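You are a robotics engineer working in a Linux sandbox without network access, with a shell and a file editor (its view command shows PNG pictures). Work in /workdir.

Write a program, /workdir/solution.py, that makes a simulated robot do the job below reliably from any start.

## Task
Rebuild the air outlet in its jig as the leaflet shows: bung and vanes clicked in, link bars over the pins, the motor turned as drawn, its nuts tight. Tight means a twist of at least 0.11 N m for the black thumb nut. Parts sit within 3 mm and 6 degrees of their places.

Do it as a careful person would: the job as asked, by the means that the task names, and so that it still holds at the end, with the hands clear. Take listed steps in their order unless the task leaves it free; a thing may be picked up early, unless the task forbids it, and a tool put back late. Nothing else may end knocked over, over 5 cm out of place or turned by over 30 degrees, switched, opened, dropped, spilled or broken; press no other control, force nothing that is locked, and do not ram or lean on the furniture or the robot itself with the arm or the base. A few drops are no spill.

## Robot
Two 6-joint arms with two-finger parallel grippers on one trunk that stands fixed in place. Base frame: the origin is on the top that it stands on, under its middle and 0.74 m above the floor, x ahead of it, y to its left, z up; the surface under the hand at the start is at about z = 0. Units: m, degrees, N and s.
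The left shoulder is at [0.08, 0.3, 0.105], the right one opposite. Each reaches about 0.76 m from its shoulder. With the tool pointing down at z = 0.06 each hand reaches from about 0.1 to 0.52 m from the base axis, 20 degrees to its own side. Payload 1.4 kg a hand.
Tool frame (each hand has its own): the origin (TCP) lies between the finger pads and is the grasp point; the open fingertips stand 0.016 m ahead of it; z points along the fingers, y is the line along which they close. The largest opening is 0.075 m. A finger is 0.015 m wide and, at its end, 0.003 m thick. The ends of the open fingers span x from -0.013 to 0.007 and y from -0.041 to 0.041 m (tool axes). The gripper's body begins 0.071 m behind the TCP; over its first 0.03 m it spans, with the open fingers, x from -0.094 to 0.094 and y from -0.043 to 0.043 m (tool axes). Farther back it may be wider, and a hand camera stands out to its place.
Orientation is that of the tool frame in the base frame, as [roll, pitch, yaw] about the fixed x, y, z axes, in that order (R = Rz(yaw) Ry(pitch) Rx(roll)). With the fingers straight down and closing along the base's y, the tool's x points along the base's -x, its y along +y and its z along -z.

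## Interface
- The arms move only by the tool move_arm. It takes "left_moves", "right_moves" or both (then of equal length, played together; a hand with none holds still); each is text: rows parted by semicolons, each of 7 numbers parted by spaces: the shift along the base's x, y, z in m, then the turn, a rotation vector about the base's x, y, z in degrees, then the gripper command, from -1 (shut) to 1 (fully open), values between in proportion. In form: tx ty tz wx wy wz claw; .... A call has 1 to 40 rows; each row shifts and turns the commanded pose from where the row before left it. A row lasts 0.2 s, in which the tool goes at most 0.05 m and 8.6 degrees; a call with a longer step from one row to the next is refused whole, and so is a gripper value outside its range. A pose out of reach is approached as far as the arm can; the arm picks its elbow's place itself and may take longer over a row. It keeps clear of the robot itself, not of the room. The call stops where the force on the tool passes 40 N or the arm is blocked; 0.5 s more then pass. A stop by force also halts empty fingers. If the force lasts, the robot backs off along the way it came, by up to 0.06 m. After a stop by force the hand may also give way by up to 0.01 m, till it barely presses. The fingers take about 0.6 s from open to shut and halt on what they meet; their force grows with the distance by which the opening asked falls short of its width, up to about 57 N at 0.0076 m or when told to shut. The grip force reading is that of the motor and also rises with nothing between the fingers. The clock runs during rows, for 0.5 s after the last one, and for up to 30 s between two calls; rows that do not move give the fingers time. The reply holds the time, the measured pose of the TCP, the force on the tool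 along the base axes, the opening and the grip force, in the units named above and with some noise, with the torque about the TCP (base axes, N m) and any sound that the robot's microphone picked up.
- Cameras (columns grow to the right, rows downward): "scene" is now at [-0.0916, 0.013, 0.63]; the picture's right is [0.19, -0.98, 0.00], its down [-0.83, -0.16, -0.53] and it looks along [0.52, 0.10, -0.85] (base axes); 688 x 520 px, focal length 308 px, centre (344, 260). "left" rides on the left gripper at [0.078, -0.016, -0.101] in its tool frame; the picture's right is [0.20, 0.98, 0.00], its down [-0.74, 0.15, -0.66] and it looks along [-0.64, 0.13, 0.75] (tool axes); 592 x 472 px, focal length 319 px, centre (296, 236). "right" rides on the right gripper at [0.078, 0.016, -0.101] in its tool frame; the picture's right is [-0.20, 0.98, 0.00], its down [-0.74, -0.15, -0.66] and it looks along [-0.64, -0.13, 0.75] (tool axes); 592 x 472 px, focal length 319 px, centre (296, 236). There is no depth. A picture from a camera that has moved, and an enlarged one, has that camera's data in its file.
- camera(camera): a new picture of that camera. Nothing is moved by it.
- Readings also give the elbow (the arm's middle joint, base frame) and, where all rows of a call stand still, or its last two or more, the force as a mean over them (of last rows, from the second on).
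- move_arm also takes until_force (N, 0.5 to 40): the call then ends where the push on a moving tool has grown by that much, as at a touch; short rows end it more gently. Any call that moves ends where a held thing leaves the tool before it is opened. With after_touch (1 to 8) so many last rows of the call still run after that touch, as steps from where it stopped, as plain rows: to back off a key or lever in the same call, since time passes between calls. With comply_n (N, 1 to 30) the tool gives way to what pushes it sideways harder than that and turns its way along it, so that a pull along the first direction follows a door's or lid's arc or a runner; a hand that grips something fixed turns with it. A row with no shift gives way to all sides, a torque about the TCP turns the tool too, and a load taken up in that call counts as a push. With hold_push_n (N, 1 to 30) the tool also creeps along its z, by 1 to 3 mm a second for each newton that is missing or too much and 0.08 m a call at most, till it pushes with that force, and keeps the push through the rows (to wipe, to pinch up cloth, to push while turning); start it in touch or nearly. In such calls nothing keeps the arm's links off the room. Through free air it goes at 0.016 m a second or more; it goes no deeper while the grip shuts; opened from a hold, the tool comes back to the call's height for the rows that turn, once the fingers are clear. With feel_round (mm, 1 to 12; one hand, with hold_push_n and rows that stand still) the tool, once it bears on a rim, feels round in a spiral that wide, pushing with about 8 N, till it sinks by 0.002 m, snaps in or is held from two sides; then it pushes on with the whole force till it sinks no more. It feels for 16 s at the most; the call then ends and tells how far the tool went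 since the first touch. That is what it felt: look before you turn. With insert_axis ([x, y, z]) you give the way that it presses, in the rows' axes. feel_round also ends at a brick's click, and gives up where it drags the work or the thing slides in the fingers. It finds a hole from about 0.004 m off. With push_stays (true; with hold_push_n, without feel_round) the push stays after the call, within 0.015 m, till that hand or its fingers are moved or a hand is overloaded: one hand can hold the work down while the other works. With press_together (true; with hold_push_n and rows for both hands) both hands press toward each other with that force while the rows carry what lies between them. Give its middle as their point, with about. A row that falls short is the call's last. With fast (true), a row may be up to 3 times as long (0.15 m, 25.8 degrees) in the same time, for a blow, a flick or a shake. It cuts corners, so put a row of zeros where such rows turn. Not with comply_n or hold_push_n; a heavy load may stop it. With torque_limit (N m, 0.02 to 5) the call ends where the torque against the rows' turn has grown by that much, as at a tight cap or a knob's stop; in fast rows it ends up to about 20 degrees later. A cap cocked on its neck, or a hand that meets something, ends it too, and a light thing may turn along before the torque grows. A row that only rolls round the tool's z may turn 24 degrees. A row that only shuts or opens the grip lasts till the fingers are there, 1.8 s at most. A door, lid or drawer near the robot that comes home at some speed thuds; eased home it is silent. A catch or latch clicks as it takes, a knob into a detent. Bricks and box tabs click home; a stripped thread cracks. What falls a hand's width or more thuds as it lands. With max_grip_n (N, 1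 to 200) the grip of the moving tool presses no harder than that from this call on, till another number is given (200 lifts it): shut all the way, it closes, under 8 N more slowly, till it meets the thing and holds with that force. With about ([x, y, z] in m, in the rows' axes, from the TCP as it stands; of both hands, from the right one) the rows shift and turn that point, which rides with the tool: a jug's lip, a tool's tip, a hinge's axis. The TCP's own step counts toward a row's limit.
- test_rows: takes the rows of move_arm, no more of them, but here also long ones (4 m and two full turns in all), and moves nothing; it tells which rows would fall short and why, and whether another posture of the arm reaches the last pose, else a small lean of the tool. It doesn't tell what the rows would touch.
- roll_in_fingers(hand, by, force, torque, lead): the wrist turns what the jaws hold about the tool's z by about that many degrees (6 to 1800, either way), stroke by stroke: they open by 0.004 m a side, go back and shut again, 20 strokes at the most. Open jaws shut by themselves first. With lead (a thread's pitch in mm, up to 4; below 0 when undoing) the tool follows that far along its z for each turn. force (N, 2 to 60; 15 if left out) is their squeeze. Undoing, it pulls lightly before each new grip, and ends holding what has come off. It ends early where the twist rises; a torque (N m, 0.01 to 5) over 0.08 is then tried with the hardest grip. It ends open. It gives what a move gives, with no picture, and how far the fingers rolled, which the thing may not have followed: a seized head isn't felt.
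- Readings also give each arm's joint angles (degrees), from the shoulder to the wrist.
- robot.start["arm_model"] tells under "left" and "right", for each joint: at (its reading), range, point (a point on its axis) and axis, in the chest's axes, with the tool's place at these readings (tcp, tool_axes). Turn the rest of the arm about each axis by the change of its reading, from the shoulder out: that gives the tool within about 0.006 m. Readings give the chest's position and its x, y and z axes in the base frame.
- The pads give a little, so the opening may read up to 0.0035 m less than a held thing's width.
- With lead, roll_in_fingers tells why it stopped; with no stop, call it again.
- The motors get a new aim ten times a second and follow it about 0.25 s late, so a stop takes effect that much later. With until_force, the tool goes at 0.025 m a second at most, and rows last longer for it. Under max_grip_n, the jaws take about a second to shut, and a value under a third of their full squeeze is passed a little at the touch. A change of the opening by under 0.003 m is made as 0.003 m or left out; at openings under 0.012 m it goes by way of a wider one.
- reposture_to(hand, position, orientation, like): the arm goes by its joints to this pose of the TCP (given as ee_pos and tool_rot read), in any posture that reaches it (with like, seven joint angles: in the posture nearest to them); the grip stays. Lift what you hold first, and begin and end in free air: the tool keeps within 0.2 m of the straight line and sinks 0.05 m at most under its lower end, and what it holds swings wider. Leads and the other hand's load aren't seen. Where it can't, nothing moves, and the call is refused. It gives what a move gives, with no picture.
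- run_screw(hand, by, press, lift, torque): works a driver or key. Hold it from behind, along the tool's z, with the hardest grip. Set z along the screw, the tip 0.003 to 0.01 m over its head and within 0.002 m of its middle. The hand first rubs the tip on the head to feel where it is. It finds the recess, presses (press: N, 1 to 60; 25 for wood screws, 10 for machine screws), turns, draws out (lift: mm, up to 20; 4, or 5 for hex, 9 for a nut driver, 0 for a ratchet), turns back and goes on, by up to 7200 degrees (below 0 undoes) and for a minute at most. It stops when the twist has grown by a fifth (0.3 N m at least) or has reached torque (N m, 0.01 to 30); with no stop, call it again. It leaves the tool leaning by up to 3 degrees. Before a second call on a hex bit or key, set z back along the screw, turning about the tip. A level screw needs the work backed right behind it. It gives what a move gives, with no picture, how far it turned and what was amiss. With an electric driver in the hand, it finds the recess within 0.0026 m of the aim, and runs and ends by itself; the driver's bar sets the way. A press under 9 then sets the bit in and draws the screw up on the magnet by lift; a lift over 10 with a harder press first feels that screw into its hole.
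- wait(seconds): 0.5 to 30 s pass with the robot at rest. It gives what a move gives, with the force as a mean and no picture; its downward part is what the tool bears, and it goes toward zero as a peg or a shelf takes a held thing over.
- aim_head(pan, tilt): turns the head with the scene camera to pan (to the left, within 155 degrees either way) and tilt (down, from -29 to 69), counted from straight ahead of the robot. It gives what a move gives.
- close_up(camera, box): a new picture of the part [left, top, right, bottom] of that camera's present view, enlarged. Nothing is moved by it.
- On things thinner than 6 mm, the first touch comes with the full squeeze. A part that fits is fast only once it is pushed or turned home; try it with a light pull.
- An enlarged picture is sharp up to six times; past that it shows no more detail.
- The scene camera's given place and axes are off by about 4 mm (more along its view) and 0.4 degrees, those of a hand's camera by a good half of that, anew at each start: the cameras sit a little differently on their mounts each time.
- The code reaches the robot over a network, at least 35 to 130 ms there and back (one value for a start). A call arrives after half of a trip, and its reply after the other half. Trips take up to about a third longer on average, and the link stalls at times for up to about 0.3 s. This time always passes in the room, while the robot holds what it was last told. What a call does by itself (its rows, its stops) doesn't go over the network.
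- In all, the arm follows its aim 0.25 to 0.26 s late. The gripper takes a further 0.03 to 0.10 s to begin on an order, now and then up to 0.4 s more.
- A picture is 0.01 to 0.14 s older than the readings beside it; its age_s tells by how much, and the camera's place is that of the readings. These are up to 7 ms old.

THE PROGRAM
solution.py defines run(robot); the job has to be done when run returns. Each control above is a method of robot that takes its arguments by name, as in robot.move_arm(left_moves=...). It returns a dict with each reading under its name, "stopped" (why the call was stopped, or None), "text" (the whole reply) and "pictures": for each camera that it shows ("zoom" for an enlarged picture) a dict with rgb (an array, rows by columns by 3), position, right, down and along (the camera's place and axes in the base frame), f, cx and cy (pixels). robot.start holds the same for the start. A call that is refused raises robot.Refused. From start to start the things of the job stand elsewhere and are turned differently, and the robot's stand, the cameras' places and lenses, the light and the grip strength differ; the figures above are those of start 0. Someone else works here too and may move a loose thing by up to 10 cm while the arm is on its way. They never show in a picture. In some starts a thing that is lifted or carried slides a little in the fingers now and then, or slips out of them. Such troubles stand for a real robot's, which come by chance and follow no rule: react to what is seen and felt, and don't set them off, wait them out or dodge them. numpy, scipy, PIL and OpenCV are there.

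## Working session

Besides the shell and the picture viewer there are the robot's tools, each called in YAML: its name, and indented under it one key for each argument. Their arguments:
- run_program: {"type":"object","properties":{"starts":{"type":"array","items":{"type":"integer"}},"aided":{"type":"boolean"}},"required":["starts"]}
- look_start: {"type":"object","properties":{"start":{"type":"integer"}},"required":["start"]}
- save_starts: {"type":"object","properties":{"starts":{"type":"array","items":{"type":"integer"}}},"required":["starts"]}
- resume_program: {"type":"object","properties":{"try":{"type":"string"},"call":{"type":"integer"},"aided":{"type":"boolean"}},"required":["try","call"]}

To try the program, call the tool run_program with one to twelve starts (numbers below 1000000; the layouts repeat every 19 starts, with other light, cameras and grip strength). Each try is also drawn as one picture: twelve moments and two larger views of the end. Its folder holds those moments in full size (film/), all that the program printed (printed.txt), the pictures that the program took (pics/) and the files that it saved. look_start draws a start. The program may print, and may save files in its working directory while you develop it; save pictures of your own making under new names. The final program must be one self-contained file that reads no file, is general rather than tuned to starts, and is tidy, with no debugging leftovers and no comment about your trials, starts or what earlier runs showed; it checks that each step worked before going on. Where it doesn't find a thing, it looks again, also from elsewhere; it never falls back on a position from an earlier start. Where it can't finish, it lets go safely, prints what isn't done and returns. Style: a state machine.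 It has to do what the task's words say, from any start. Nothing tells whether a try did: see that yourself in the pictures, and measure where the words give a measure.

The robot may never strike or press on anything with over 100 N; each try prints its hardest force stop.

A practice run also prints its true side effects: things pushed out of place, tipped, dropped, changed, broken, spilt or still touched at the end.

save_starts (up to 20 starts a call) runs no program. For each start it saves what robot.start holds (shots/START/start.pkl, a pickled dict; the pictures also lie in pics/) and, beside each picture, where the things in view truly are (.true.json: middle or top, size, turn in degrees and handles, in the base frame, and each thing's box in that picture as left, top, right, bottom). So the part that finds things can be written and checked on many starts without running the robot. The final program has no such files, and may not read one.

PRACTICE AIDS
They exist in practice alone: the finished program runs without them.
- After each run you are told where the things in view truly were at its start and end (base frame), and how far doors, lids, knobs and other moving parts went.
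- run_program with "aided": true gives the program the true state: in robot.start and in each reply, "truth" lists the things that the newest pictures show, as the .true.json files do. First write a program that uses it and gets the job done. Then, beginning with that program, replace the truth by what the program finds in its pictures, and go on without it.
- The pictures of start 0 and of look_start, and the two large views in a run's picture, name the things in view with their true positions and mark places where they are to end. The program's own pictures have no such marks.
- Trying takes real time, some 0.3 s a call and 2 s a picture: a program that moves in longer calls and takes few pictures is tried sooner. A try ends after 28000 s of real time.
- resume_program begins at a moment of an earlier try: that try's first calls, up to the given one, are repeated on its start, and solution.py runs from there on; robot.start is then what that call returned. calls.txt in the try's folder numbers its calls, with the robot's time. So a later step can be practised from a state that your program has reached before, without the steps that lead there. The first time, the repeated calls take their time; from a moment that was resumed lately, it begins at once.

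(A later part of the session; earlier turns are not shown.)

```bash
cd /workdir; cat src/h_plan.py src/i_scout.py
```

```text
# ------------------------------------------------------------------------- planning

def spacing(middles, radii, others, other_radii):
    """The narrowest gap between two sets of balls."""
    squares = (np.sum(middles ** 2, -1)[..., None] + np.sum(others ** 2, -1)[..., None, :]
               - 2 * middles @ others.swapaxes(-1, -2))
    return (np.sqrt(np.abs(squares)) - radii[:, None] - other_radii).min((-1, -2))


class Space:
    """The room that one arm has among the things, the walls and the rest of the robot."""

    MARGIN, FLOOR = 0.018, 0.06
    NO_LOAD = np.zeros((0, 4))
    SIGHT = unit((-78, 0, 101))
    # Among an arm's balls: those of its foot and upper arm, those of its hand, those that the robot
    # itself guards, and how much slimmer it takes the links, the gripper, the camera and the fingers.
    TRUNK, HAND, GUARDED = slice(7), slice(15, None), np.r_[7:28, 28:88:5]
    SLIMMER = np.repeat([12, 0, 25, 3], [15, 9, 4, 60]) * MM

    def __init__(self, world, arm, other, posture, without=(), caution=1.0):
        self.arm, self.chain, self.caution = arm, arm.chain, caution
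        far, right, left = world.walls()
        middles, radii = other.chain.balls(posture, other.gap)
        balls = np.r_[np.c_[middles, radii][radii > 0.012], [(*other.chain.tool(posture)[:3, 3], 0.05)],
                      MAST_BALLS + (0, 0, 0, 0.008)]
        self.solids = join([world.shapes(without), solid((far + 0.02, -2, 0), (2, 2, 2)),
                            solid((-2, -2, 0), (2, right, 2)), solid((-2, left, 0), (2, 2, 2))]
                           + [BASE_PLATE.at(a.chain.foot) for a in (arm, other)]
                           + [solid(ball[:3] - ball[3], ball[:3] + ball[3], ball[3]) for ball in balls])

    def clearance(self, q, gap, load=NO_LOAD, floor=0.0):
        """How far postures keep from everything; the farther from the fingertips, the more is allowed for."""
        middles, radii = self.chain.balls(q, gap, load)
        own = spacing(middles[..., self.HAND, :], radii[self.HAND], middles[..., self.TRUNK, :], radii[self.TRUNK])
        middles, radii = middles[..., 3:, :], radii[3:]
        radii = radii + max(self.caution, -0.2) * np.minimum(0.35 * radii, 6 * MM) - 0.5 * MM
        return np.min([self.solids.distance(middles, radii).min(-1), (middles[..., 2] - radii).min(-1) - floor,
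                       own, self.leeway(q)], 0)

    def leeway(self, q):
        """How far postures keep from where the robot, going by its readings, would turn the arm aside."""
        middles, radii = self.arm.motors.balls(q - self.arm.calibration.error(q, 0), OPEN / 2)
        outer = middles[..., self.GUARDED, :], (radii - self.SLIMMER)[self.GUARDED]
        guard = spacing(*outer, GUARD_BALLS[:, :3], GUARD_BALLS[:, 3])
        own = spacing(outer[0][..., 4:, :], outer[1][4:], middles[..., self.TRUNK, :], radii[self.TRUNK] + 0.016)
        return np.minimum(guard, own) - 0.003 - 0.011 * self.caution

    def rate(self, tools, grasps, rise):
        """The cost of some grasps at tool poses, to be left backward when empty and upward when loaded.

        Postures like those in which the arm has just had a mishap cost more.
        """
        stages = np.array([tools, tools @ shift(z=-0.03), shift(z=rise) @ tools, standoff(tools)])
        q, room = self.chain.solve(stages)
        room = room.min(0)
        ok = room > 3 * DEG
        cost = np.full(ok.shape, np.inf)
        openings, widths = (np.broadcast_to(x, ok.shape)[ok] for x in zip(*((g.opening, g.width) for g in grasps)))
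        clear = np.full(ok.sum(), 0.03)
        for stage, gap in ((0, openings), (0, widths), (1, openings), (2, widths)):
            left = clear > 0
            clear[left] = np.minimum(clear[left], self.clearance(q[stage][ok][left], gap[left]))
        reach = np.linalg.norm(tools[ok][:, :2, 3] - self.chain.points[0, :2], axis=1)
        slant = np.arccos(-tools[ok][:, 2, :3] @ self.SIGHT)
        room = np.minimum(room[ok], self.arm.motors.solve(stages[:, ok])[1].min(0))
        excess = np.array([1 - clear / (4 * MM), 1 - room / (15 * DEG), 7 * (reach - 0.35), slant / (15 * DEG) - 4])
        cost[ok] = np.where(clear > 0, np.maximum(0, excess).sum(0), np.inf)
        for posture in self.arm.mishaps:
            cost += 2 * np.exp(-np.sum((q[0] - posture) ** 2, -1) / (25 * DEG) ** 2)
        return cost

    def viewpoints(self):
        """Postures, clear of everything, from which to look round."""
        x, y, _ = self.chain.points[0]
        q, room = self.chain.solve(np.array([
            hand((x + reach * np.cos(bearing), y + reach * np.sin(bearing), height), bearing + yaw * DEG, tilt * DEG)
            for bearing in np.arange(-90, 91, 15) * DEG for reach in (0.16, 0.24, 0.32, 0.42)
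            for height, tilt in ((0.125, -5), (0.15, 8), (0.21, 24)) for yaw in (-80, -40, 0, 40, 80)]))
        q = q[room > 5 * DEG]
        return q[self.clearance(q, OPEN, floor=self.FLOOR) > self.MARGIN + 0.005]

    def raised(self, q):
        """Postures over a given one, the higher ones tipped up as far as need be."""
        tool, jacobian = self.chain.jacobian(q)
        goals = [[pose(tool[:3, 3] + (0, 0, up), rot(-tip * DEG * jacobian[3:, 1]) @ tool[:3, :3])
                  for tip in (0, 8, 16, 25, 35, 50)] for up in (0.025, 0.05, 0.08, 0.11, 0.15)]
        found, room = self.chain.solve(np.array(goals))
        return [row[ok][0] for row, ok in zip(found, room > 4 * DEG) if ok.any()]

    def route(self, goal, gap, load):
        """Postures through which the arm gets to a goal, well clear of everything, or None."""
        floor = self.FLOOR
        ends = np.array([self.arm.true_angles(), goal])
        tips = self.chain.tool(ends)[:, :3, 3]
        draws = ends[0] + RANDOM.choice([0, 0.5, 1], (150, 1)) * (ends[1] - ends[0])
        draws += RANDOM.normal((0, -12, 0, -5, 0, 0), (12, 12, 15, 12, 8, 15), draws.shape) * DEG
        draws = np.clip(draws, *(self.chain.range + (0.1, -0.1)).T)
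        draws = draws[(draws[:, 2] > 35 * DEG) & (self.clearance(draws, gap, load, floor) > self.MARGIN)]
        nodes = np.array([*ends, *self.raised(ends[0]), *self.raised(ends[1]), *draws[:50]])
        lengths = np.linalg.norm((nodes[:, None] - nodes) * (1, 1.2, 1, 0.6, 0.5, 0.3), axis=2) + 0.05

        def free(a, b, share):
            qs = np.linspace(a, b, int(np.abs(b - a).max() / (2 * DEG)) + 3)
            away = np.linalg.norm(self.chain.tool(qs)[:, None, :3, 3] - tips, axis=2)
            for height, start, slope in ((floor, above, 0.6), (-1, beside, 0.3)):
                need = np.minimum(self.MARGIN, (start - 2 * MM + slope * away).min(1))
                if np.any(self.clearance(qs, gap, load, height) < np.where(need > 0, share * need, need)):
                    return False
            return True

        above, beside = self.clearance(ends, gap, load, floor), self.clearance(ends, gap, load, -1)
        for share in (1, 0.3):
            graph, known = lengths.copy(), set()
            for _ in range(250):
                before = dijkstra(graph, indices=1, return_predecessors=True)[1]
                if before[0] < 0:
                    break
                way = [0]
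                while way[-1] != 1:
                    way.append(before[way[-1]])
                for a, b in zip(way, way[1:]):
                    if (a, b) not in known and not free(nodes[a], nodes[b], share):
                        graph[a, b] = graph[b, a] = 0
                        break
                    known.add((a, b))
                else:
                    return nodes[way]
        return None


def standoff(tools):
    """From where a part is first looked at before it is taken."""
    return shift(z=0.022) @ tools @ shift(z=-0.025)


class Move:
    """One carry: which arm takes a part how, and where it puts it or which other arm takes it how."""

    def __init__(self, arm, grasp, taken, put, final, taker, cost):
        self.arm, self.grasp, self.taken, self.put = arm, grasp, taken, put
        self.final, self.taker, self.cost = final, taker, cost


def plan_move(world, spaces, thing, seat, hold=None):
    """The first carry of the cheapest way to bring a part to its seat, or None.

    Where no grasp suits both places, the part is set down on the way, once or more.
    A fallen vane can't be stood on the table, so it goes from hand to hand in the air.
    A part in the hand goes on as it is held.
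    """
    kind = thing.kind
    groups = [(space, kind.grasps, np.array([grasp.pose for grasp in kind.grasps])) for space in spaces]
    groups += [(space, [hold.grasp], inv(hold.pose)[None]) for space in spaces if hold and space.arm is hold.arm]
    ways = [(space.arm, grasp) for space, grasps, _ in groups for grasp in grasps]
    own = np.array([grasp.cost / 2 for _, grasp in ways])

    def rate(places, rise):
        """For each place and way: the cost, and the turn of the part that gives it."""
        costs = np.concatenate([space.rate(places[:, None, None] @ kind.symmetries[:, None] @ tools, grasps, rise)
                                for space, grasps, tools in groups], 2)
        return costs.min(1) + own, costs.argmin(1)

    (start,), (start_turn,) = rate(thing.pose[None], 0.02)
    if hold:
        start = np.r_[np.full(len(ways) - 1, np.inf), 0]
    places, ahead, meetings = seat[None], np.zeros(1), {}
    costs, turns = rate(places, kind.entry + 0.012)
    if kind is VANES and np.isfinite(start).any() and (start + costs[0] + own).min() > 8:
        seating = costs[0, :2 * len(kind.grasps)].reshape(2, -1).copy()
        held = np.concatenate([tools for *_, tools in groups])
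        for giver, taker, taking in zip(spaces, spaces[::-1], seating[::-1]):
            mine = [way for way, (arm, grasp) in enumerate(ways)
                    if arm is giver.arm and (np.isfinite(start[way]) or not grasp.flat)]
            for k, cost, *meeting in hand_overs(giver, [ways[way][1] for way in mine], held[mine], taker, taking):
                if cost < costs[0, mine[k]] + own[mine[k]]:
                    costs[0, mine[k]], meetings[mine[k]] = cost, meeting
    if np.isfinite(start).any() and (start + costs[0]).min() > 3.5:
        spots, spot_costs = relay_places(world, thing)
        for batch in spots:
            more = rate(batch, 0.02)
            places, costs, turns = np.r_[places, batch], np.r_[costs, more[0]], np.r_[turns, more[1]]
        spot_costs = np.r_[0, spot_costs] + 2.5
        ahead = np.r_[ahead, spot_costs[1:] + (50 if hold else np.inf)]
        for _ in range(3):
            holding = (costs + ahead[:, None]).min(0)
            holding[2 * len(kind.grasps):] = np.inf
            ahead[1:] = np.minimum(ahead, spot_costs + (costs + holding).min(1))[1:]
    total = start + costs + ahead[:, None]
    place, way = np.unravel_index(total.argmin(), total.shape)
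    if not np.isfinite(total.min()):
        return None
    put, taker = places[place] @ kind.symmetries[turns[place, way]], None
    if place == 0 and way in meetings:
        put, taker = meetings[way]
    return Move(*ways[way], kind.symmetries[start_turn[way]], put, place == 0 and not taker, taker, total.min())


MEETING_POINTS = (0.23, 0, 0.17), (0.3, 0.05, 0.16), (0.3, -0.05, 0.16)


def hand_overs(giver, grasps, tools, taker, seating):
    """Yields, for some ways of holding a vane, the cost and pose of the best place in the air for the other hand
    to take it, and how that hand does.  seating is what each of its grasps costs at the seat.
    """
    turns = [axes for axes in Rotation.random(4000, random_state=0).as_matrix() if axes[2, 2] > 0.2]
    places = np.array([pose(MEETING_POINTS[k % 3], axes) for k, axes in enumerate(turns)]) @ pose(-VANES.middle)
    openings = np.array([grasp.opening for grasp in grasps])
    middles, radii = map(np.array, zip(*map(hand_balls, tools, openings)))
    pairings = np.array([cost + crowding(spacing(middles, radii[0], *hand_balls(grasp.pose, grasp.opening)))
                         for cost, grasp in zip(seating, VANES.grasps)])
    chosen = np.where(np.isfinite(pairings.min(0)), pairings.argmin(0), -1)
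    for k in set(chosen) - {-1}:
        grasp, ways = VANES.grasps[k], np.flatnonzero(chosen == k)
        taking = taker.rate(places @ grasp.pose, [grasp], 0) + seating[k]
        best = np.argsort(taking)[:200]
        costs = giver.rate(places[best, None] @ tools[ways], [grasps[way] for way in ways], 0) + taking[best, None]
        place, way = np.nonzero(np.isfinite(costs))
        hands = [space.chain.balls(space.chain.solve(places[best[place]] @ held)[0], gap) for space, held, gap in (
            (giver, tools[ways[way]], openings[ways[way]]), (taker, grasp.pose, grasp.opening))]
        costs[place, way] += crowding(spacing(*hands[0], *hands[1]))
        for way, column in zip(ways, costs.T):
            yield way, column.min(), places[best[column.argmin()]], (taker.arm, grasp)


def crowding(room):
    """What it costs for two hands to come so near each other."""
    return np.where(room > 6 * MM, np.maximum(0, 4 - room / (5 * MM)), np.inf)


def relay_places(world, thing):
    """Poses in which a part may be set down on bare table, spot by spot, and their costs."""
    kind = thing.kind
    points, room = world.free_spots(thing)
    merit = np.minimum(room, 0.1) - 0.15 * np.abs(np.hypot(points[:, 0] - 0.06, abs(points[:, 1]) - 0.3) - 0.28)
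    merit -= 0.1 * np.abs(points[:, 1])
    others = world.shapes([thing])
    batches, costs = [], []
    while len(points) and len(batches) < 8:
        best = merit.argmax()
        yaws = np.arange(0, 360, 30) * DEG
        found = [(flat_pose(*points[best], yaw) @ rest, 0.7 * k - 10 * merit[best] + 1)
                 for k, rest in enumerate(kind.rests)
                 for yaw in (yaws[:-(-12 // len(kind.symmetries))] if abs(rest[2, 2]) > 0.99 else yaws)]
        found = [(t, cost) for t, cost in found if others.distance(apply(t, kind.dots)).min() > 0.02]
        if found:
            batches.append(np.array([t for t, _ in found]))
            costs += [cost for _, cost in found]
        keep = np.linalg.norm(points - points[best], axis=1) > 0.09
        points, merit = points[keep], merit[keep]
    return batches, np.array(costs)



# -------------------------------------------------------------------- finding things

class Scout:
    """Finds things in the cameras' pictures and keeps the world up to date."""

    def __init__(self, world, arms):
        self.world, self.arms = world, arms

    def hide_robot(self, picture):
        for middles, radii in [arm.balls() for arm in self.arms] + [(MAST_BALLS[:, :3], MAST_BALLS[:, 3])]:
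            picture.hide_balls(middles, radii)
        return picture

    def obstacles(self, picture, thing, placed):
        """What may hide a thing, in the camera's axes."""
        company = [other for other in self.world.things if thing in (other, other.board)]
        shape = self.world.shapes(company, apply(placed, thing.kind.middle))
        if thing.kind is RAIL_BOARDS:
            shape += join(BAR_BODY.mute().at(placed @ seat) for seat in RAIL_SEATS)
        return shape.at(inv(picture.pose))

    def take_bearings(self, eye, picture, without=()):
        """Corrects an arm's calibration by the frame, if its picture shows that."""
        world = self.world
        if world.frame is None:
            return False
        obstacles = world.shapes([world.things[0], *world.clicked_in(), *without], world.frame[:3, 3], 0.3)
        return eye.find_frame(picture, world.model(world.things[0]), world.frame, obstacles.at(inv(picture.pose)))

    def fit(self, picture, thing, guesses, doubts, expected):
        """The best pose of a thing near one of some guesses, or None.  Less is asked of what was expected there."""
        kind, model, to_camera = thing.kind, self.world.model(thing), inv(picture.pose)
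        share, count = (0.1, 20) if expected else (0.4, 50) if kind.size > 0.3 else (0.7, 20)
        best, placed = None, None
        for guess in guesses:
            obstacles = self.obstacles(picture, thing, guess)
            fit = locate(model, picture, to_camera @ guess, kind.doubt(guess, *doubts), obstacles)
            fit.share = picture.sees(apply(fit.pose, kind.dots), obstacles).mean()
            fit.striking = fit.share > kind.glimpse and fit.support + fit.colour > 1.55
            fit.merit -= fit.share < share and not fit.striking
            if best is None or fit.merit > best.merit:
                best, placed = fit, picture.pose @ fit.pose
                if kind.round:
                    placed = placed @ turn(EZ, -as_six(inv(guess) @ placed)[5])
        support = best.support + 0.2 * expected
        plain = best.share >= share and support > kind.plain and support + best.colour > 1.05
        return placed if best.count >= count and (plain or best.striking) else None

    def check(self, eye, thing, margin, *doubts, flip=False):
        """Looks whether a thing is near where it is thought to be, and notes just where."""
        whole = thing.board or thing
        picture = eye.look((whole if flip else thing).kind.around((whole if flip else thing).pose, margin))
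        if thing.fitted:
            self.take_bearings(eye, picture)
        guesses = [whole.pose]
        if flip and len(whole.kind.symmetries) == 1:
            guesses.append(pose(whole.middle) @ turn(EZ, np.pi) @ pose(-whole.middle) @ whole.pose)
        placed = self.fit(picture, whole, guesses, doubts, True)
        if placed is None or self.world.twin_at(whole, placed):
            return False
        self.world.move(whole, placed if thing.fitted or thing.board else thing.kind.laid(placed))
        return True

    def survey(self, eye):
        """Takes a picture and looks all over it for what is missing.  Tells whether it shows the frame."""
        world, picture = self.world, eye.look()
        framed = eye.arm and self.take_bearings(eye, picture)
        world.note_table(self.hide_robot(picture))
        in_view = picture.covered
        for kind in KINDS:
            for thing in world.lost(kind):
                grounds = (*BOARD_KINDS, FRAMES) if thing.strayed else BOARD_KINDS
                others = [other.shape() for other in world.known() if not (kind.grasps and other.kind in grounds)]
                others += [JIG_RIM.at(other.pose) for other in world.known(FRAMES)]
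                others += [BASE_PLATE.at(arm.chain.foot) for arm in self.arms]
                picture.covered = in_view.copy()
                picture.mask(join(others).at(inv(picture.pose)), 4 * MM)
                if not self.spot(eye, picture, thing):
                    break
        return framed

    def spot(self, eye, picture, thing):
        """Scans a picture for a thing's colours, and takes a closer look at the likeliest places."""
        world, kind, origin = self.world, thing.kind, picture.pose[:3, 3]
        rests = kind.rests[:1]
        if thing.strayed and kind.grasps:
            rests = [shift(z=height * MM) @ rest for rest in kind.rests for height in (0, DECK)]
        found = [hit for rest in rests for hit in scan(world.model(thing), picture, rest, world.inside)
                 if kind is not LEAFLETS or abs(yaw_of(hit[1])) < 50 * DEG]
        found = [guess for score, guess in sorted(found, key=lambda hit: -hit[0])[:12] if score > 0.45]
        for _ in range(3):
            if not found:
                break
            middle = apply(found[0], kind.middle)
            same = [np.linalg.norm(apply(guess, kind.middle) - middle) < 0.4 * kind.size for guess in found]
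            guesses = [world.settle(kind, guess, origin) for guess, near in zip(found, same) if near][:4]
            found = [guess for guess, near in zip(found, same) if not near]
            close = picture if kind.size > 0.3 else self.hide_robot(eye.look(kind.around(guesses[0], 0.03), 5))
            width, swivel = 3 + 40 * kind.size, 3 + 0.3 / kind.size
            rounds = [(width, width, 4, tilt, tilt, swivel) for tilt in ((1, 12) if kind.grasps else (1,))]
            if kind is VANES:
                close.mask(join(other.shape() for other in world.known(VANES, NUTS)).at(inv(close.pose)), MM)
                guesses, rounds = tumble(VANE_PROFILE, close, middle), [(4, 4, 6, 5, 5, 5)]
            for doubts in rounds:
                placed = self.fit(close, thing, guesses, doubts, False)
                if placed is not None and world.admit(thing, world.settle(kind, placed, origin)):
                    return True
        return False
```

```bash
cd /workdir; ls runs/035_start23 | head -30; grep -n "" runs/035_start23/log.txt | cut -c1-200 | head -150
```

```text
calls.txt
dump.pkl
film
film.png
leaf.png
log.txt
n001.jpg
n002.jpg
n003.jpg
n004.jpg
n005.jpg
n006.jpg
n007.jpg
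n008.jpg
n009.jpg
n010.jpg
n011.jpg
n012.jpg
n013.jpg
n014.jpg
n015.jpg
n016.jpg
n017.jpg
n018.jpg
n019.jpg
n020.jpg
n021.jpg
n022.jpg
n023.jpg
n024.jpg
1:   0 drain bung survey t0 real0 left F[-0.4 -0.4  0.3] gap 75.0
2:   1   survey scene [-132.2  254.9 1014.8] walls [ 780. -840.  460.] lost ['frame', 'leaflet', 'vane board', 'vane board', 'link board', 'motor board', 'link bar', 'link bar', 'motor', 'bung', 'nut'
3:   1    fit frame OK sup 1.00 n127 col 0.83 sh 0.97 at [ 320.4 -201.4   23.8] yaw 0 up 1.00 moved [ 1.7  6.   4.3 -0.8 -0.1  0.7] n001
4:   1    fit leaflet OK sup 0.97 n168 col 0.96 sh 0.97 at [590.4 -83.8 132.9] yaw 5 up 1.00 moved [ -5.1 -14.3   1.8  -1.1  -0.7   2. ] n002
5:   2    fit vane board OK sup 0.90 n537 col 0.83 sh 1.00 at [436.   22.5  41.6] yaw 3 up 1.00 moved [-3.   3.3  3.6 -0.6  0.1  3.8] n003
6:   3    fit vane board OK sup 0.86 n430 col 0.66 sh 0.86 at [ 422.1 -304.3   43.6] yaw -6 up 1.00 moved [-2.8  0.3  5.6 -0.7 -0.   2.4] n004
7:   4    fit link board OK sup 0.91 n471 col 0.88 sh 0.61 at [245.5 191.9   7.8] yaw 149 up 1.00 moved [-0.1  1.7 -0.7 -0.3  0.2  0.8] n005
8:   5    fit link bar OK sup 1.00 n253 col 0.68 sh 0.98 at [266.  179.2  23.2] yaw 149 up 1.00 moved [-0.3 20.1  2.2 -0.4  0.3  5.1] n006
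9:   6    fit link bar OK sup 1.00 n241 col 0.68 sh 0.86 at [223.  205.2  23.2] yaw 149 up 1.00 moved [ 2.2  8.   2.2 -0.4  0.2  3.2] n007
10:   7    fit nut OK sup 0.98 n53 col 0.62 sh 1.00 at [  89.7 -604.4    6.9] yaw 50 up 0.01 moved [-2.1  1.8 -3.9 13.8  0.3 -0. ] n008
11:  13   survey scene [-132.2  254.9 1014.8] walls [ 780. -840.  460.] lost ['motor board', 'motor', 'bung', 'nut']
12:  14    fit motor board OK sup 0.94 n218 col 0.73 sh 0.65 at [ 349.7 -584.3   10.3] yaw -0 up 1.00 moved [-3.1 -5.1  0.4 -1.   0.3 -1.8] n009
13:  15    fit bung OK sup 1.00 n63 col 0.98 sh 0.97 at [ 531.2 -471.4   13.6] yaw -102 up 1.00 moved [-0.8 -1.3  0.6 -0.  -0.2  4.9] n010
14:  16    fit nut OK sup 1.00 n42 col 0.55 sh 0.72 at [ 237.1 -499.     6.4] yaw 150 up 0.01 moved [ -2.6  -2.1  -3.6 -11.    0.4  -0. ] n011
15:  19    frame True 1.00 n168 m1.00 tcp moved [ 2.4 -4.9 -5.7] [0.3 0.5 2.4] 
16:  19   survey left [262.2  74.7 226.7] walls [ 780. -840.  460.] lost ['motor']
17:  21    frame True 1.00 n187 m0.99 tcp moved [-1.1  0.7  1.4] [ 0.5  1.1 -0.8] 
18:  21   survey left [115.1  38.1 270.9] walls [ 780. -840.  460.] lost ['motor']
19:  23    frame True 0.99 n131 m0.99 tcp moved [-1.7 -0.3 -1.5] [ 0.2  0.1 -0.1] 
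20:  23   survey left [203.2  14.5 269.5] walls [ 780. -840.  460.] lost ['motor']
21:  25    frame True 1.00 n128 m1.00 tcp moved [-0.8 -1.3  0.4] [ 0.1 -0.3  0. ] 
22:  25   survey left [288.7 229.9 272.3] walls [ 780. -840.  460.] lost ['motor']
23:  29    frame True 1.00 n235 m0.99 tcp moved [ 1.  -8.6 -0.6] [ 0.6  1.2 -4.9] 
24:  29   survey right [ 217.1 -353.2  239.7] walls [ 800. -840.  460.] lost ['motor']
25:  31    frame True 0.99 n202 m0.98 tcp moved [-5.9 -5.4 -1.7] [0.3 0.4 0.3] 
26:  31   survey right [ 111.7 -132.3  269.8] walls [ 800. -840.  460.] lost ['motor']
27:  33    frame True 1.00 n204 m0.99 tcp moved [ 3.8  1.7 -0.8] [0.4 0.1 0.1] 
28:  33   survey right [ 275.8 -532.6  240.4] walls [ 800. -840.  460.] lost ['motor']
29:  35    frame True 1.00 n237 m0.99 tcp moved [-0.3  0.1  0.5] [ 0.1 -0.1  0. ] 
30:  35   survey right [ 107.4 -290.6  270.3] walls [ 800. -840.  460.] lost ['motor']
31:  37    frame False 0.00 n0 m0.00 tcp moved [0. 0. 0.] [0. 0. 0.] n012
32:  37   survey right [ 362.  -472.5  239.4] walls [ 800. -840.  460.] lost ['motor']
33:  38    fit motor NO sup 0.99 n138 col 0.57 sh 0.38 at [ 440.5 -712.4   11.8] yaw -138 up 1.00 moved [ 1.3  3.7  0.8 -0.1 -0.5 -7. ] n013
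34:  38    fit motor NO sup 0.99 n138 col 0.57 sh 0.38 at [ 440.5 -712.5   11.7] yaw -138 up 1.00 moved [ 1.3  3.7  0.7 -0.1 -0.7 -7.1] n014
35:  39    fit motor NO sup 0.20 n48 col 0.50 sh 0.88 at [ 420.2 -711.7    9.4] yaw 132 up 1.00 moved [-4.7 -7.3 -1.6 -0.   0.   1.4] n015
36:  39    fit motor NO sup 0.18 n46 col 0.49 sh 0.65 at [ 427.9 -706.7   15.5] yaw 113 up 0.89 moved [ -0.3 -15.9   6.2   6.8 -26.3 -15.3] n016
37:  40    fit motor NO sup 0.21 n27 col 0.37 sh 0.18 at [ 451.2 -691.1   19.5] yaw -8 up 1.00 moved [22.7 -8.6  8.5  0.1  0.4  4.7] n017
38:  40    fit motor NO sup 0.19 n41 col 0.45 sh 0.65 at [ 420.6 -701.7   20.6] yaw 60 up 0.94 moved [ -8.  -10.3  11.1  17.3 -10.6   1.8] n018
39:  43    frame False 1.00 n7 m1.00 tcp moved [0. 0. 0.] [0. 0. 0.] n019
40:  43   survey right [134.6 -14.6 271.6] walls [ 800. -840.  460.] lost ['motor']
41:  46    frame False 0.00 n0 m0.00 tcp moved [0. 0. 0.] [0. 0. 0.] n020
42:  46   survey right [ 294.1 -519.6  270.7] walls [ 800. -840.  460.] lost ['motor']
43:  47    fit motor OK sup 0.94 n347 col 0.98 sh 1.00 at [ 443.4 -712.6   13.1] yaw -138 up 1.00 moved [ 0.1 -1.   2.2  0.5 -0.2  0.5] n021
44:  47 WORLD frame (array([ 322.4, -203.4,   19.5]), 0)
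45:  47 WORLD leaflet (array([592.7, -84.8, 130.1]), 5)
46:  47 WORLD vane board (array([438.1,  21.6,  38. ]), 3)
47:  47 WORLD vane board (array([ 425.3, -307.5,   38. ]), -6)
48:  47 WORLD link board (array([245.3, 192. ,   8.5]), 149)
49:  47 WORLD motor board (array([ 349.9, -584.6,    9.9]), 0)
50:  47 WORLD link bar (array([266.8, 179. ,  21. ]), 149)
51:  47 WORLD link bar (array([223.8, 205.1,  21. ]), 149)
52:  47 WORLD motor (array([ 444.7, -714.2,   11. ]), -138)
53:  47 WORLD bung (array([ 531.6, -471.8,   13. ]), -114)
54:  47 WORLD nut (array([  89.3, -602.7,    8.9]), 60)
55:  47 WORLD nut (array([ 236.2, -497.1,    8.9]), 150)
56:  48 drain bung choose t108 real166 right F[-0.4  0.2  0.3] gap 75.0
57:  48 vane 1 plan t108 real166 right F[-0.4  0.2  0.3] gap 75.0
58:  48   move left final w3 cost 1.1 to [322.3 -38.4  21. ] lean 15>15
59:  48 vane 1 pick t108 real166 right F[-0.4  0.2  0.3] gap 75.0
60:  53    fit vane board OK sup 0.94 n545 col 0.73 sh 0.97 at [440.4  20.3  37.3] yaw 3 up 1.00 moved [ 2.1 -1.3 -0.7  0.1  0.2 -0.1] n022
61:  54       steer [-1.9  1.  -5.4] F[ 0.4 -0.1  1.7] gap 33.8
62:  55    fit vane board OK sup 0.94 n542 col 0.61 sh 0.52 at [440.9  20.   37.9] yaw 3 up 1.00 moved [ 0.4 -0.4  0.6 -0.1  0.1  0. ] n023
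63:  56       steer [ 0.2 -0.7 -0.8] F[-0.2  0.2  2.8] gap 33.8
64:  58       steer [ 5.  -3.2  6.3] off [122.4 114.2  25.4] [-0.5 -0.8  2.6] F[-2.8  2.5 -1.3] gap 2.4
65:  58 vane 1 insert t129 real189 left off [122.4 114.2  25.4] [-0.5 -0.8  2.6] F[-2.8  2.5 -1.3] gap 2.4
66:  60    frame True 0.98 n192 m0.97 tcp moved [-0.4  1.  -0.5] [ 0.3 -0.5  0.1] 
67:  60    held 0.92/0.70 0.92/0.73 0.93/0.73 shift [-0.4 -0.   0.1] [-0.1  0.2 -0. ] n024
68:  61       steer [ 0.8 -0.4  0.2] off [ 0.9 -0.4 14.6] [-0.  -0.2 -0.1] F[-1.2 -0.7  1.1] gap 2.4
69:  62    frame True 1.00 n184 m0.99 tcp moved [-0.3 -0.2 -0.4] [-0.  0. -0.] 
70:  62    held 0.94/0.71 0.98/0.71 shift [ 0.  -0.   0.1] [-0.  -0.1  0. ] n025
71:  63       steer [-0.1  0.6 -0.2] off [-0.   0.8  1.8] [ 0.3 -0.1 -0.1] F[-0.6 -0.1  1.4] gap 2.4
72:  64       press 4 off [-0.2  1.   1.5] [ 0.3 -0.1 -0.1] F[ 1.  -1.2  5.8] gap 2.4
73:  64 vane 1 press t140 real207 left off [-0.2  1.   1.5] [ 0.3 -0.1 -0.1] F[ 1.  -1.2  5.8] gap 2.4
74:  65       press 5 off [-0.2  1.   1.4] [ 0.3 -0.  -0.1] F[ 0.7 -1.8  7.8] gap 2.4
75:  66       press 9 off [-0.2  1.1  0.8] [ 0.4 -0.  -0.1] F[-0.4  0.3 11.6] gap 2.4
76:  67    !! snap None
77:  67       press 13 off [-0.3  1.2 -0.5] [ 0.4 -0.  -0.1] F[ 1.9 -1.1 14.8] gap 2.4
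78:  68       press 0 off [-0.1  0.9 -0.2] [ 0.3 -0.  -0.1] F[-0.1  1.8 -0.8] gap 2.4
79:  68 vane 1 release t146 real215 left off [-0.1  0.9 -0.2] [ 0.3 -0.  -0.1] F[-0.1  1.8 -0.8] gap 2.4
80:  70       steer [ 4.8 -3.7  0.2] F[ 0.4  0.2 -2.4] gap 34.3
81:  70 vane 1 plan t149 real218 left F[ 0.4  0.2 -2.4] gap 34.3
82:  70 vane 1 check t149 real218 left F[ 0.4  0.2 -2.4] gap 34.3
83:  71    frame True 1.00 n204 m0.99 tcp moved [-0.8 -0.8 -0.6] [-0.   0.1 -0.1] 
84:  71    fit vane OK sup 0.92 n185 col 0.95 sh 0.92 at [318.3 -38.5  43.8] yaw -0 up 1.00 moved [ 0.1 -0.   0.   0.1 -0.  -0.1] n026
85:  71 vane 1 choose t149 real220 left F[ 0.4  0.2 -2.4] gap 34.3
86:  71 vane 2 plan t149 real220 left F[ 0.4  0.2 -2.4] gap 34.3
87:  71   move left final w3 cost 1.8 to [322.3 -76.4  21. ] lean 20>20
88:  71 vane 2 pick t149 real220 left F[ 0.4  0.2 -2.4] gap 34.3
89:  74    fit vane board OK sup 0.86 n489 col 0.83 sh 0.95 at [442.3  19.1  36.5] yaw 2 up 1.00 moved [ 1.6 -0.7 -1.4  0.5 -0.4 -0.9] n027
90:  75       steer [0.9 0.5 1.9] F[ 0.3 -0.2  1.7] gap 34.3
91:  76    fit vane board OK sup 0.95 n558 col 0.71 sh 0.58 at [442.5  18.8  36.7] yaw 2 up 1.00 moved [ 0.1 -0.3  0.2 -0.   0.1  0.1] n028
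92:  77       steer [ 0.1 -0.4  2.4] F[-0.2 -0.3  2.2] gap 34.3
93:  78       steer [ 3.8 -3.1  1.1] F[-0.5  0.7 -2.3] gap 34.3
94:  79       steer [ 1.1 -0.7  1.7] F[-0.2 -0.4  2.3] gap 34.3
95:  81       steer [ 1.6 -1.2  0.5] off [122.5 113.5  18.4] [ 0.4 -0.4  2.1] F[-3.2  2.1 -1.4] gap 2.4
96:  81 vane 2 insert t166 real239 left off [122.5 113.5  18.4] [ 0.4 -0.4  2.1] F[-3.2  2.1 -1.4] gap 2.4
97:  85 DROPPED [  1.8 127.6  46.4]
98:  85   SETBACK Stopped('dropped on purpose')
99:  85 vane 2 recover t175 real250 left off [ 1.8  0.6 25.4] [ 0.2 -0.2 -0.2] F[0.3 0.7 0.2] gap 0.0
100:  86 vane 2 choose t176 real251 left F[-0.1 -0.5  0.8] gap 19.9
101:  86 vane 2 plan t176 real251 left F[-0.1 -0.5  0.8] gap 19.9
102:  86   move right final w3 cost 0.1 to [322.3 -76.4  21. ] lean 10>10
103:  86 vane 2 pick t176 real251 left F[-0.1 -0.5  0.8] gap 19.9
104:  91    fit vane OK sup 0.72 n91 col 0.58 sh 0.73 at [305.  -72.1  37.5] yaw -1 up 1.00 moved [-12.7   3.4  -6.2  -2.   -1.4  -1.2] n029
105:  91 vane 2 plan t190 real267 right F[-2.2 -3.4 -1.2] gap 34.0
106:  91   move right final w3 cost 0.4 to [322.3 -76.4  21. ] lean 12>10
107:  91 vane 2 pick t190 real267 right F[-2.2 -3.4 -1.2] gap 34.0
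108:  94    fit vane OK sup 0.58 n72 col 0.65 sh 0.70 at [308.8 -71.6  35. ] yaw 1 up 1.00 moved [ 2.3  0.9 -2.7  0.1  3.3  2.1] n030
109:  95       steer [ 0.4 -1.4  1.7] F[-0.3  0.4  0. ] gap 34.0
110:  96    fit vane OK sup 0.52 n81 col 0.63 sh 0.70 at [307.6 -70.6  36. ] yaw 1 up 1.00 moved [-1.1  1.2  1.   0.6 -0.2  0.5] n031
111:  97       steer [ 0.9  1.5 -0.6] F[0.5 0.9 1.2] gap 34.0
112:  99       steer [-0.7 -0.5 -1.4] off [-12.2   5.9  10.7] [-1.5  2.   1.5] F[ 0.7  0.1 -2.2] gap 3.7
113:  99 vane 2 insert t202 real282 right off [-12.2   5.9  10.7] [-1.5  2.   1.5] F[ 0.7  0.1 -2.2] gap 3.7
114: 101    frame True 0.96 n337 m0.96 tcp moved [ 0.4 -0.2 -0.1] [ 0.1 -0.1  0. ] 
115: 101    held 0.48/0.78 0.52/0.78 0.62/0.73 shift [ 6.3 -0.8  3.7] [ -0.8 -15.7  -0.8] n032
116: 102       steer [-2.1  0.3  0.8] off [-2.1  0.2 15.2] [-0.1  0.  -0.1] F[-3.8 -3.1 -2. ] gap 3.7
117: 103    frame True 0.97 n340 m0.96 tcp moved [ 1.5  0.3 -0.1] [ 0.1 -0.3  0. ] 
118: 103    held 0.66/0.52 0.64/0.62 shift [ 0.   0.  -0.1] [ 0.1  0.  -0. ] n033
119: 104       steer [-1.3 -0.  -2.9] off [-1.3 -0.1 -0.9] [-0.  0.  0.] F[-2.1 -1.4  3.9] gap 3.7
120: 105       press 4 off [-1.   0.2 -1.1] [ 0. -0.  0.] F[0.8 1.  6.7] gap 3.7
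121: 105 vane 2 press t212 real297 right off [-1.   0.2 -1.1] [ 0. -0.  0.] F[0.8 1.  6.7] gap 3.7
122: 106       press 5 off [-1.1  0.1 -1.3] [ 0. -0.  0.] F[0.8 1.5 8. ] gap 3.7
123: 107       press 9 off [-1.  -0.1 -1.6] [-0. -0.  0.] F[ 1.6  2.  11.7] gap 3.7
124: 108       press 13 off [-1.1 -0.2 -2. ] [-0.1 -0.   0. ] F[ 1.6  1.7 16. ] gap 3.7
125: 109       press 17 off [-1.1 -0.6 -2.9] [-0.1 -0.1  0. ] F[ 0.  -0.1 18.7] gap 3.7
126: 110       press 21 off [-1.4 -0.9 -3.4] [-0.2 -0.1  0. ] F[ 0.3  1.5 22.6] gap 3.7
127: 111       press 25 off [-2.9 -1.9 -4.8] [-0.3  0.2  0. ] F[ 0.4  1.2 26.9] gap 3.7
128: 112       press 29 off [-3.1 -2.4 -5.2] [-0.5  0.2  0. ] F[-2.2  1.2 28.9] gap 3.7
129: 113       press 0 off [-3.2 -1.7 -1.6] [-0.2  0.1  0. ] F[-1.1 -1.  -1.5] gap 3.7
130: 113 vane 2 release t223 real311 right off [-3.2 -1.7 -1.6] [-0.2  0.1  0. ] F[-1.1 -1.  -1.5] gap 3.7
131: 115       steer [ 1.5 -0.7 -0.6] F[-3.8 -2.5 -2.3] gap 33.8
132: 115 vane 2 plan t226 real315 right F[-3.8 -2.5 -2.3] gap 33.8
133: 115 vane 2 check t226 real315 right F[-3.8 -2.5 -2.3] gap 33.8
134: 116    frame True 0.99 n329 m0.98 tcp moved [0.2 0.6 0.3] [ 0.1 -0.1  0. ] 
135: 116    fit vane NO sup 0.37 n94 col 0.91 sh 0.94 at [318.6 -77.   46.6] yaw 2 up 1.00 moved [ 0.8 -1.1  2.9 -1.7 -1.2  2.4] n034
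136: 117    frame True 0.99 n345 m0.99 tcp moved [-0.  0.  0.] [ 0. -0.  0.] 
137: 117    fit vane OK sup 0.55 n68 col 0.84 sh 0.83 at [317.1 -77.   43. ] yaw 0 up 1.00 moved [-1.2 -0.9 -0.8 -0.6  0.   0.4] n035
138: 117 vane 2 choose t226 real319 right F[-3.8 -2.5 -2.3] gap 33.8
139: 117 vane 3 plan t226 real319 right F[-3.8 -2.5 -2.3] gap 33.8
140: 117   move right final w3 cost 1.2 to [ 322.3 -114.4   21. ] lean 20>20
141: 117 vane 3 pick t226 real319 right F[-3.8 -2.5 -2.3] gap 33.8
142: 120    fit vane board OK sup 0.84 n379 col 0.84 sh 0.98 at [442.6  18.6  37.7] yaw 2 up 1.00 moved [-0.  -0.4  1.  -0.3  0.1 -0.3] n036
143: 121       steer [ 1.4  0.1 -5.1] F[ 2.2  2.6 -0.2] gap 33.8
144: 122    fit vane board OK sup 0.93 n513 col 0.71 sh 0.54 at [442.6  18.3  38.4] yaw 2 up 1.00 moved [ 0.1 -0.2  0.8  0.  -0.  -0. ] n037
145: 123       steer [1.  0.4 3.2] F[ 0.4 -0.1  1.9] gap 33.8
146: 124       steer [-1.4  1.4  1.7] F[ 0.3 -0.3 -2.3] gap 33.8
147: 125       steer [ 0.6 -1.   0.9] F[-0.8  1.1  1.5] gap 33.8
148: 127       steer [-0.6 -0.3  0.1] off [121.4 111.8  19.4] [ 0.5 -0.1  1.9] F[-4.2 -4.6 -1.5] gap 2.4
149: 127 vane 3 insert t244 real338 right off [121.4 111.8  19.4] [ 0.5 -0.1  1.9] F[-4.2 -4.6 -1.5] gap 2.4
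150: 131 DROPPED [-0.1 90.9 48.1]
```

```bash
cd /workdir; python3 mont.py tmp/m.png 3 1 1 runs/035_start23/n029.jpg runs/035_start23/n031.jpg runs/035_start23/n032.jpg runs/035_start23/n033.jpg runs/035_start23/n034.jpg runs/035_start23/n035.jpg; cat src/c_models.py
```

```text
# ---------------------------------------------------------------- the parts (in mm)
# The frame's axes: origin on the table under its middle, x toward its back wall,
# y toward the drain hole, z up.

DECK = 21.0
SLOTS = (165, 127, 89, 51, -3, -41, -79, -117)
DRAIN = (-13.0, 203.0)
WELL = (0.0, -178.0)
STUDS = (27.0, -27.0)

FRAME_BODY = join([
    box(-43, 43, -225, 225, 5, DECK),
    loft([level(rectangle(32, 43, -140, 225), DECK), level(rectangle(40, 43, -140, 225), 39)]),
    box(-43, -40, -140, 225, DECK, 25),
    box(-40, 34, -140, -137, DECK, 33),
    box(-52.7, 52.7, -253, 253, 0, 5),
    box(-50.4, 50.4, 226.4, 232.4, 5, 14),
    box(-50.4, 50.4, -232.4, -226.4, 5, 14)])
JIG_RIM = join([box(*x, -232, 232, 5, 14) for x in ((-51, -43), (43, 51))]
               + [box(-51, 51, *y, 5, 14) for y in ((-233, -225), (225, 233))])
SLOT_RIMS = [hole(rectangle(-8.5, 8.5, y - 2.5, y + 2.5), DECK) for y in SLOTS]
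DRAIN_RIM = hole(circle(7.15, *DRAIN), DECK - 0.5)
WELL_RIM = hole(circle(17.75, *WELL, n=36), DECK - 0.5)
STUD_PINS = [lathe([(2, DECK), (2, 34), (1, 35.2)], x, WELL[1], n=12) for x in STUDS]
FRAME_LINES = join([
    FRAME_BODY.only(lambda x, y, z: (abs(y) > 224) & (abs(x) < 30) & (z > 3) & (abs(y) != 226.4)),
    FRAME_BODY.only(lambda x, y, z: (z > 38) & (x > 42.5)),
    box(-43, 43, -225, -142, 5, DECK).only(lambda x, y, z: (abs(x) > 42) & (z > 20))]).lines()
FRAME_FACES = FRAME_BODY.mute() + join(SLOT_RIMS + STUD_PINS) + DRAIN_RIM + WELL_RIM + FRAME_LINES
FRAME = Model(
    FRAME_FACES,
    ("white", 6, spots((-30, -15, 15, 26), np.linspace(-218, 218, 10), DECK)),
    ("white", 2, spots((0,), np.add.outer(SLOTS, (-10, 10)).ravel(), DECK)),
    ("hollow", 4, spots((-4, 4), SLOTS, DECK)),
    ("hollow", 1, spots((-8, 8), (WELL[1] - 8, WELL[1] + 8), DECK)),
    ("hollow", 0.7, spots(DRAIN[:1], DRAIN[1:], DECK)),
    ("blue", 1, spots((-30, 0, 30), (-229.4, 229.4), 14)),
    ("table", 3, spots((-70,), np.linspace(-240, 240, 9), 0)),
    ("table|wood", 2, spots((95,), np.linspace(-240, 240, 9), 0)),
    ("table|wood", 3, spots((-30, 0, 30), (-272, 272), 0)))

# A vane's axes: origin under its collar, in the middle of the tongue; x toward its pin.
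BLADE_RIM = [(22, 3), (24, 8), (24, 40), (6, 40), (2, 52), (-8, 56), (-22, 52), (-30, 40), (-32, 30), (-26, 12), (-12, 3)]
BLADE = prism(np.array(BLADE_RIM, float), -1.6, 1.6).at(turn(EX, 90 * DEG))
PIN = 17.9
FLANGE, BOSS = prism(rounded(13.85, 5.9, 2.8), 0, 2.9), lathe([(3.4, 37), (3.4, 40)], PIN, n=12)
VANE_BODY = join([BLADE, FLANGE, BOSS, lathe([(1.8, 40), (1.8, 51), (0.3, 54)], PIN, n=12)])
TONGUE = loft([level(rectangle(-x, x, -y, y), z)
               for x, y, z in ((7.1, 1.1, -10.4), (8.25, 2.25, -8), (8.25, 2.25, 0))])
VANE = Model(VANE_BODY + TONGUE, ("black|grey", 1, dots(VANE_BODY, 60)))
VANE_PROFILE = profile(BLADE_RIM[:3] + [(19.7, 40), (19.7, 53), (16.1, 53), (16.1, 40)] + BLADE_RIM[3:]
                       + [(-13.8, 0), (-8, 0), (-8, -10), (8, -10), (8, 0), (13.8, 0), (13.8, 3)], 56)
HALO = np.array([(30, 0, 8), (30, 0, 23), (30, 0, 38), (25, 0, 50), (9.5, 0, 53), (-8, 0, 62), (-25, 0, 57),
                 (-35, 0, 43), (-38, 0, 29), (-31, 0, 9), (-20, 0, 0), (-14, 0, -8), (0, 0, -17), (14, 0, -8),
                 (22, 0, -3)]) * MM
FALLEN_VANE = Model(VANE.shape, *VANE.patches, ("black|grey", 0.2, dots(TONGUE, 16)),
                    ("table|white|wood", 1, (np.r_[HALO, HALO], np.repeat([EY, -EY], len(HALO), 0))))

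# A link bar lies along its y.  The motor's ears lie along its x, its plug on its -y side.
BAR_BODY = box(-6, 6, -65, 65, 0, 8)
BAR = Model(BAR_BODY + join(hole(rounded(2.7, 2.7, 2, 0, y), 8) for y in (-57, -19, 19, 57)),
            ("teal", 1, dots(BAR_BODY, 60)))

EAR = 12.4
PLUG = box(-7.9, 7.9, -23.3, -15, 12.4, 21.3)
EARS = join(box(*sorted((16 * k, 33 * k)), -6.1, 6.1, 11, EAR) + hole(rounded(2.65, 2.65, 2, 27 * k), EAR)
            for k in (1, -1))
MOTOR = Model(
    join([lathe([(16.15, 0), (17.45, 1.7), (17.45, 21), (16.75, 22)], n=36), PLUG, EARS,
          hole(rectangle(-4, 4, -9, 13), 22, dark=False)]),
    ("blue", 2, spots((-5, 0, 5), (-21.5, -19), 21.4)),
    ("metal", 2, spots((-12, -7, 7, 12), (-10, 0, 10), 22)),
    ("metal", 1, spots((-31, -21, 21, 31), (-4, 4), EAR)),
    ("table|wood", 1, spots((-28, 28), (-20, 20), 6)))

# The bung and a nut stand on their origin, as they do when fitted.
BUNG_BODY = join([lathe([(5.5, 0), (7, 2.5), (7, 10.6)]), lathe([(11, 10.6), (11, 13.6)]),
                  lathe([(8, 13.6), (8, 25), (7, 26)])])
BUNG = Model(BUNG_BODY, ("red", 1, dots(BUNG_BODY, 60)))
SLEEVE, HEAD = lathe([(5.5, 0), (5.5, 12)]), lathe([(8.95, 12), (8.95, 23)])
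NUT = Model(SLEEVE + HEAD + hole(circle(2.25, n=12), 23),
            ("brass", 1, dots(lathe([(5.5, 0), (5.5, 8)]), 30)), ("black|grey", 1, dots(HEAD, 40)))

# The wooden boards that the parts come on, and the leaflet, which leans back.
HOLDERS = [shift(0, y * MM, 20 * MM) for y in (60, 20, -20, -60)]
RACK_BODY = box(-30, 30, -85, 85, 0, 8) + join(box(-13.8, 13.8, -7.8, 7.8, -12, 0).mute().at(t) for t in HOLDERS)
RACK = Model(RACK_BODY, ("wood", 3, spots((-24, 0, 24), (-78, -40, 0, 40, 78), 8)), rim(30, 85))
RAIL_SEATS = [shift(x * MM, 0, 17 * MM) for x in (-25, 25)]
RAILS = Model(box(-50, 50, -75, 75, 0, 8) + join(box(-45, 45, y - 5, y + 5, 8, 17) for y in (-40, 40)),
              ("wood|teal", 3, spots((-44, 0, 44), (-68, -20, 20, 68), 8)), rim(50, 75),
              ("teal", 1, spots((-25, 25), (-50, 0, 50), 25)))
COLLAR = (29.1, -31.2)
TRAY = Model(join([box(-55.4, 55.4, -75, 75, 0, 8), lathe([(12.1, 8), (12.1, 19.7)], *COLLAR),
                   hole(circle(7.4, *COLLAR), 19.7)]
                  + [lathe([(1.6, 8), (1.6, 15)], -32, y, n=8).mute() for y in (0, -48)]),
             ("wood", 3, spots((-48, -16, 16, 48), (-68, -23, 23, 68), 8)), rim(55, 75))
LEAN = shift(z=3 * MM) @ turn(EY, -60 * DEG)
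LEAFLET = Model(box(0, 297, -210, 210, -1, 0).at(LEAN) + box(60, 160, -210, 210, 0, 100).mute(),
                ("white", 3, tuple(p @ LEAN[:3, :3].T for p in
                                   spots((15, 90, 170, 240), np.linspace(-195, 195, 7), 2))),
                ("table", 2, spots((-18,), np.linspace(-200, 200, 9), 0)),
                ("table", 1, spots((10, 30), (-235, 235), 0)))

# A finger from its root to its tip: z, the near and far x, and the inner and outer y.
FINGER = [(-42, 6.7, -55, 2.3, 19.3), (-25, 6.5, -40.1, 1.4, 12.35), (-11.6, 6.75, -26.9, 0.27, 6.65),
          (4, 6.3, -14.6, -0.15, 4.4), (14.5, 6.1, -4.75, -0.1, 2.5), (16, 2.5, -4.5, 0.5, 2)]


def fingers(gap):
    """The gripper as its own camera sees it, in tool axes."""
    half = gap / MM / 2
    shape = box(-94, 14, -50, 50, -120, -59).mute()
    for side in (1, -1):
        shape += loft([level(rectangle(far, near, *sorted((side * (half + a), side * (half + b)))), z)
                       for z, near, far, a, b in FINGER]).only(lambda x, y, z: z > -38)
        shape += hull([(x, side * (half + y), z) for z, near, far, outer in
                       ((-41, 7, -56, 20), (-52, 8, -94, 28), (-70, 8, -94, 28))
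                       for x in (near, far) for y in (2, outer)])
    return shape



# Balls (x, y, z, radius) that cover the left arm's links when it stands upright, and its gripper.
LINK_BALLS = [
    [(0, 0, 35, 52), (20, 0, 105, 56)],
    [(20, 0, 165, 42), (20, 0, 220, 38), (20, 0, 275, 42), (20, 0, 325, 52), (20, 0, 369, 64)],
    [(-45, 0, 400, 62), (-40, 0, 480, 40), (-40, 0, 545, 40), (-40, 0, 614, 48)],
    [(-75, 0, 650, 38), (-90, 0, 688, 42)],
    [(-40, 0, 688, 40), (-40, -35, 688, 38)]]
GRIPPER_BALLS = [(x, y, -80, 23) for x in (-75, -43, -10) for y in (-29, 0, 29)] + [
    (-44, 0, -108, 38), (5, 0, -112, 20), (40, -8, -112, 20), (84, -16, -108, 29)]
BASE_PLATE = box(-36, 36, -100, 100, 0, 8)
MAST_BALLS = np.array([(0, 0, 20, 55), (0, 0, 65, 48)] + [(-k * 13, 0, 75 + k * 38, 30) for k in range(1, 13)]) * MM

# The robot turns an arm aside before it enters these balls round the mast and the arms' feet.
GUARD_BALLS = np.r_[MAST_BALLS + (0, 0, 0, 15 * MM), MAST_BALLS[:1] + (0, 0, 0, 24 * MM),
                    np.array([(60, foot + y, 44, 53) for foot in (-300, 300) for y in range(-80, 81, 40)]) * MM]


def finger_balls(gap):
    """Balls (m) that fill both fingers, in tool axes."""
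    table = np.array(FINGER[:-1])
    table = np.r_[[(-56, 8, -94, 2, 28)], table]
    balls = []
    for z, n in ((14.7, 3), (9.5, 3), (4, 4), (-4, 4), (-12, 4), (-25, 4), (-39, 4), (-54, 4)):
        near, far, inner, outer = (np.interp(z, table[:, 0], column) for column in table.T[1:])
        r = (outer - inner) / 2
        balls += [(x, side * (gap / MM / 2 + inner + r), z, r)
                  for x in np.linspace(near - r, far + r, n) for side in (1, -1)]
    return np.array(balls) * MM


def hand_balls(tool, gap):
    """Balls (m) that cover the gripper at a tool pose."""
    balls = np.r_[np.multiply(GRIPPER_BALLS, MM), finger_balls(gap)]
    return apply(tool, balls[:, :3]), balls[:, 3]


FINGER_BALLS = finger_balls(0)
```

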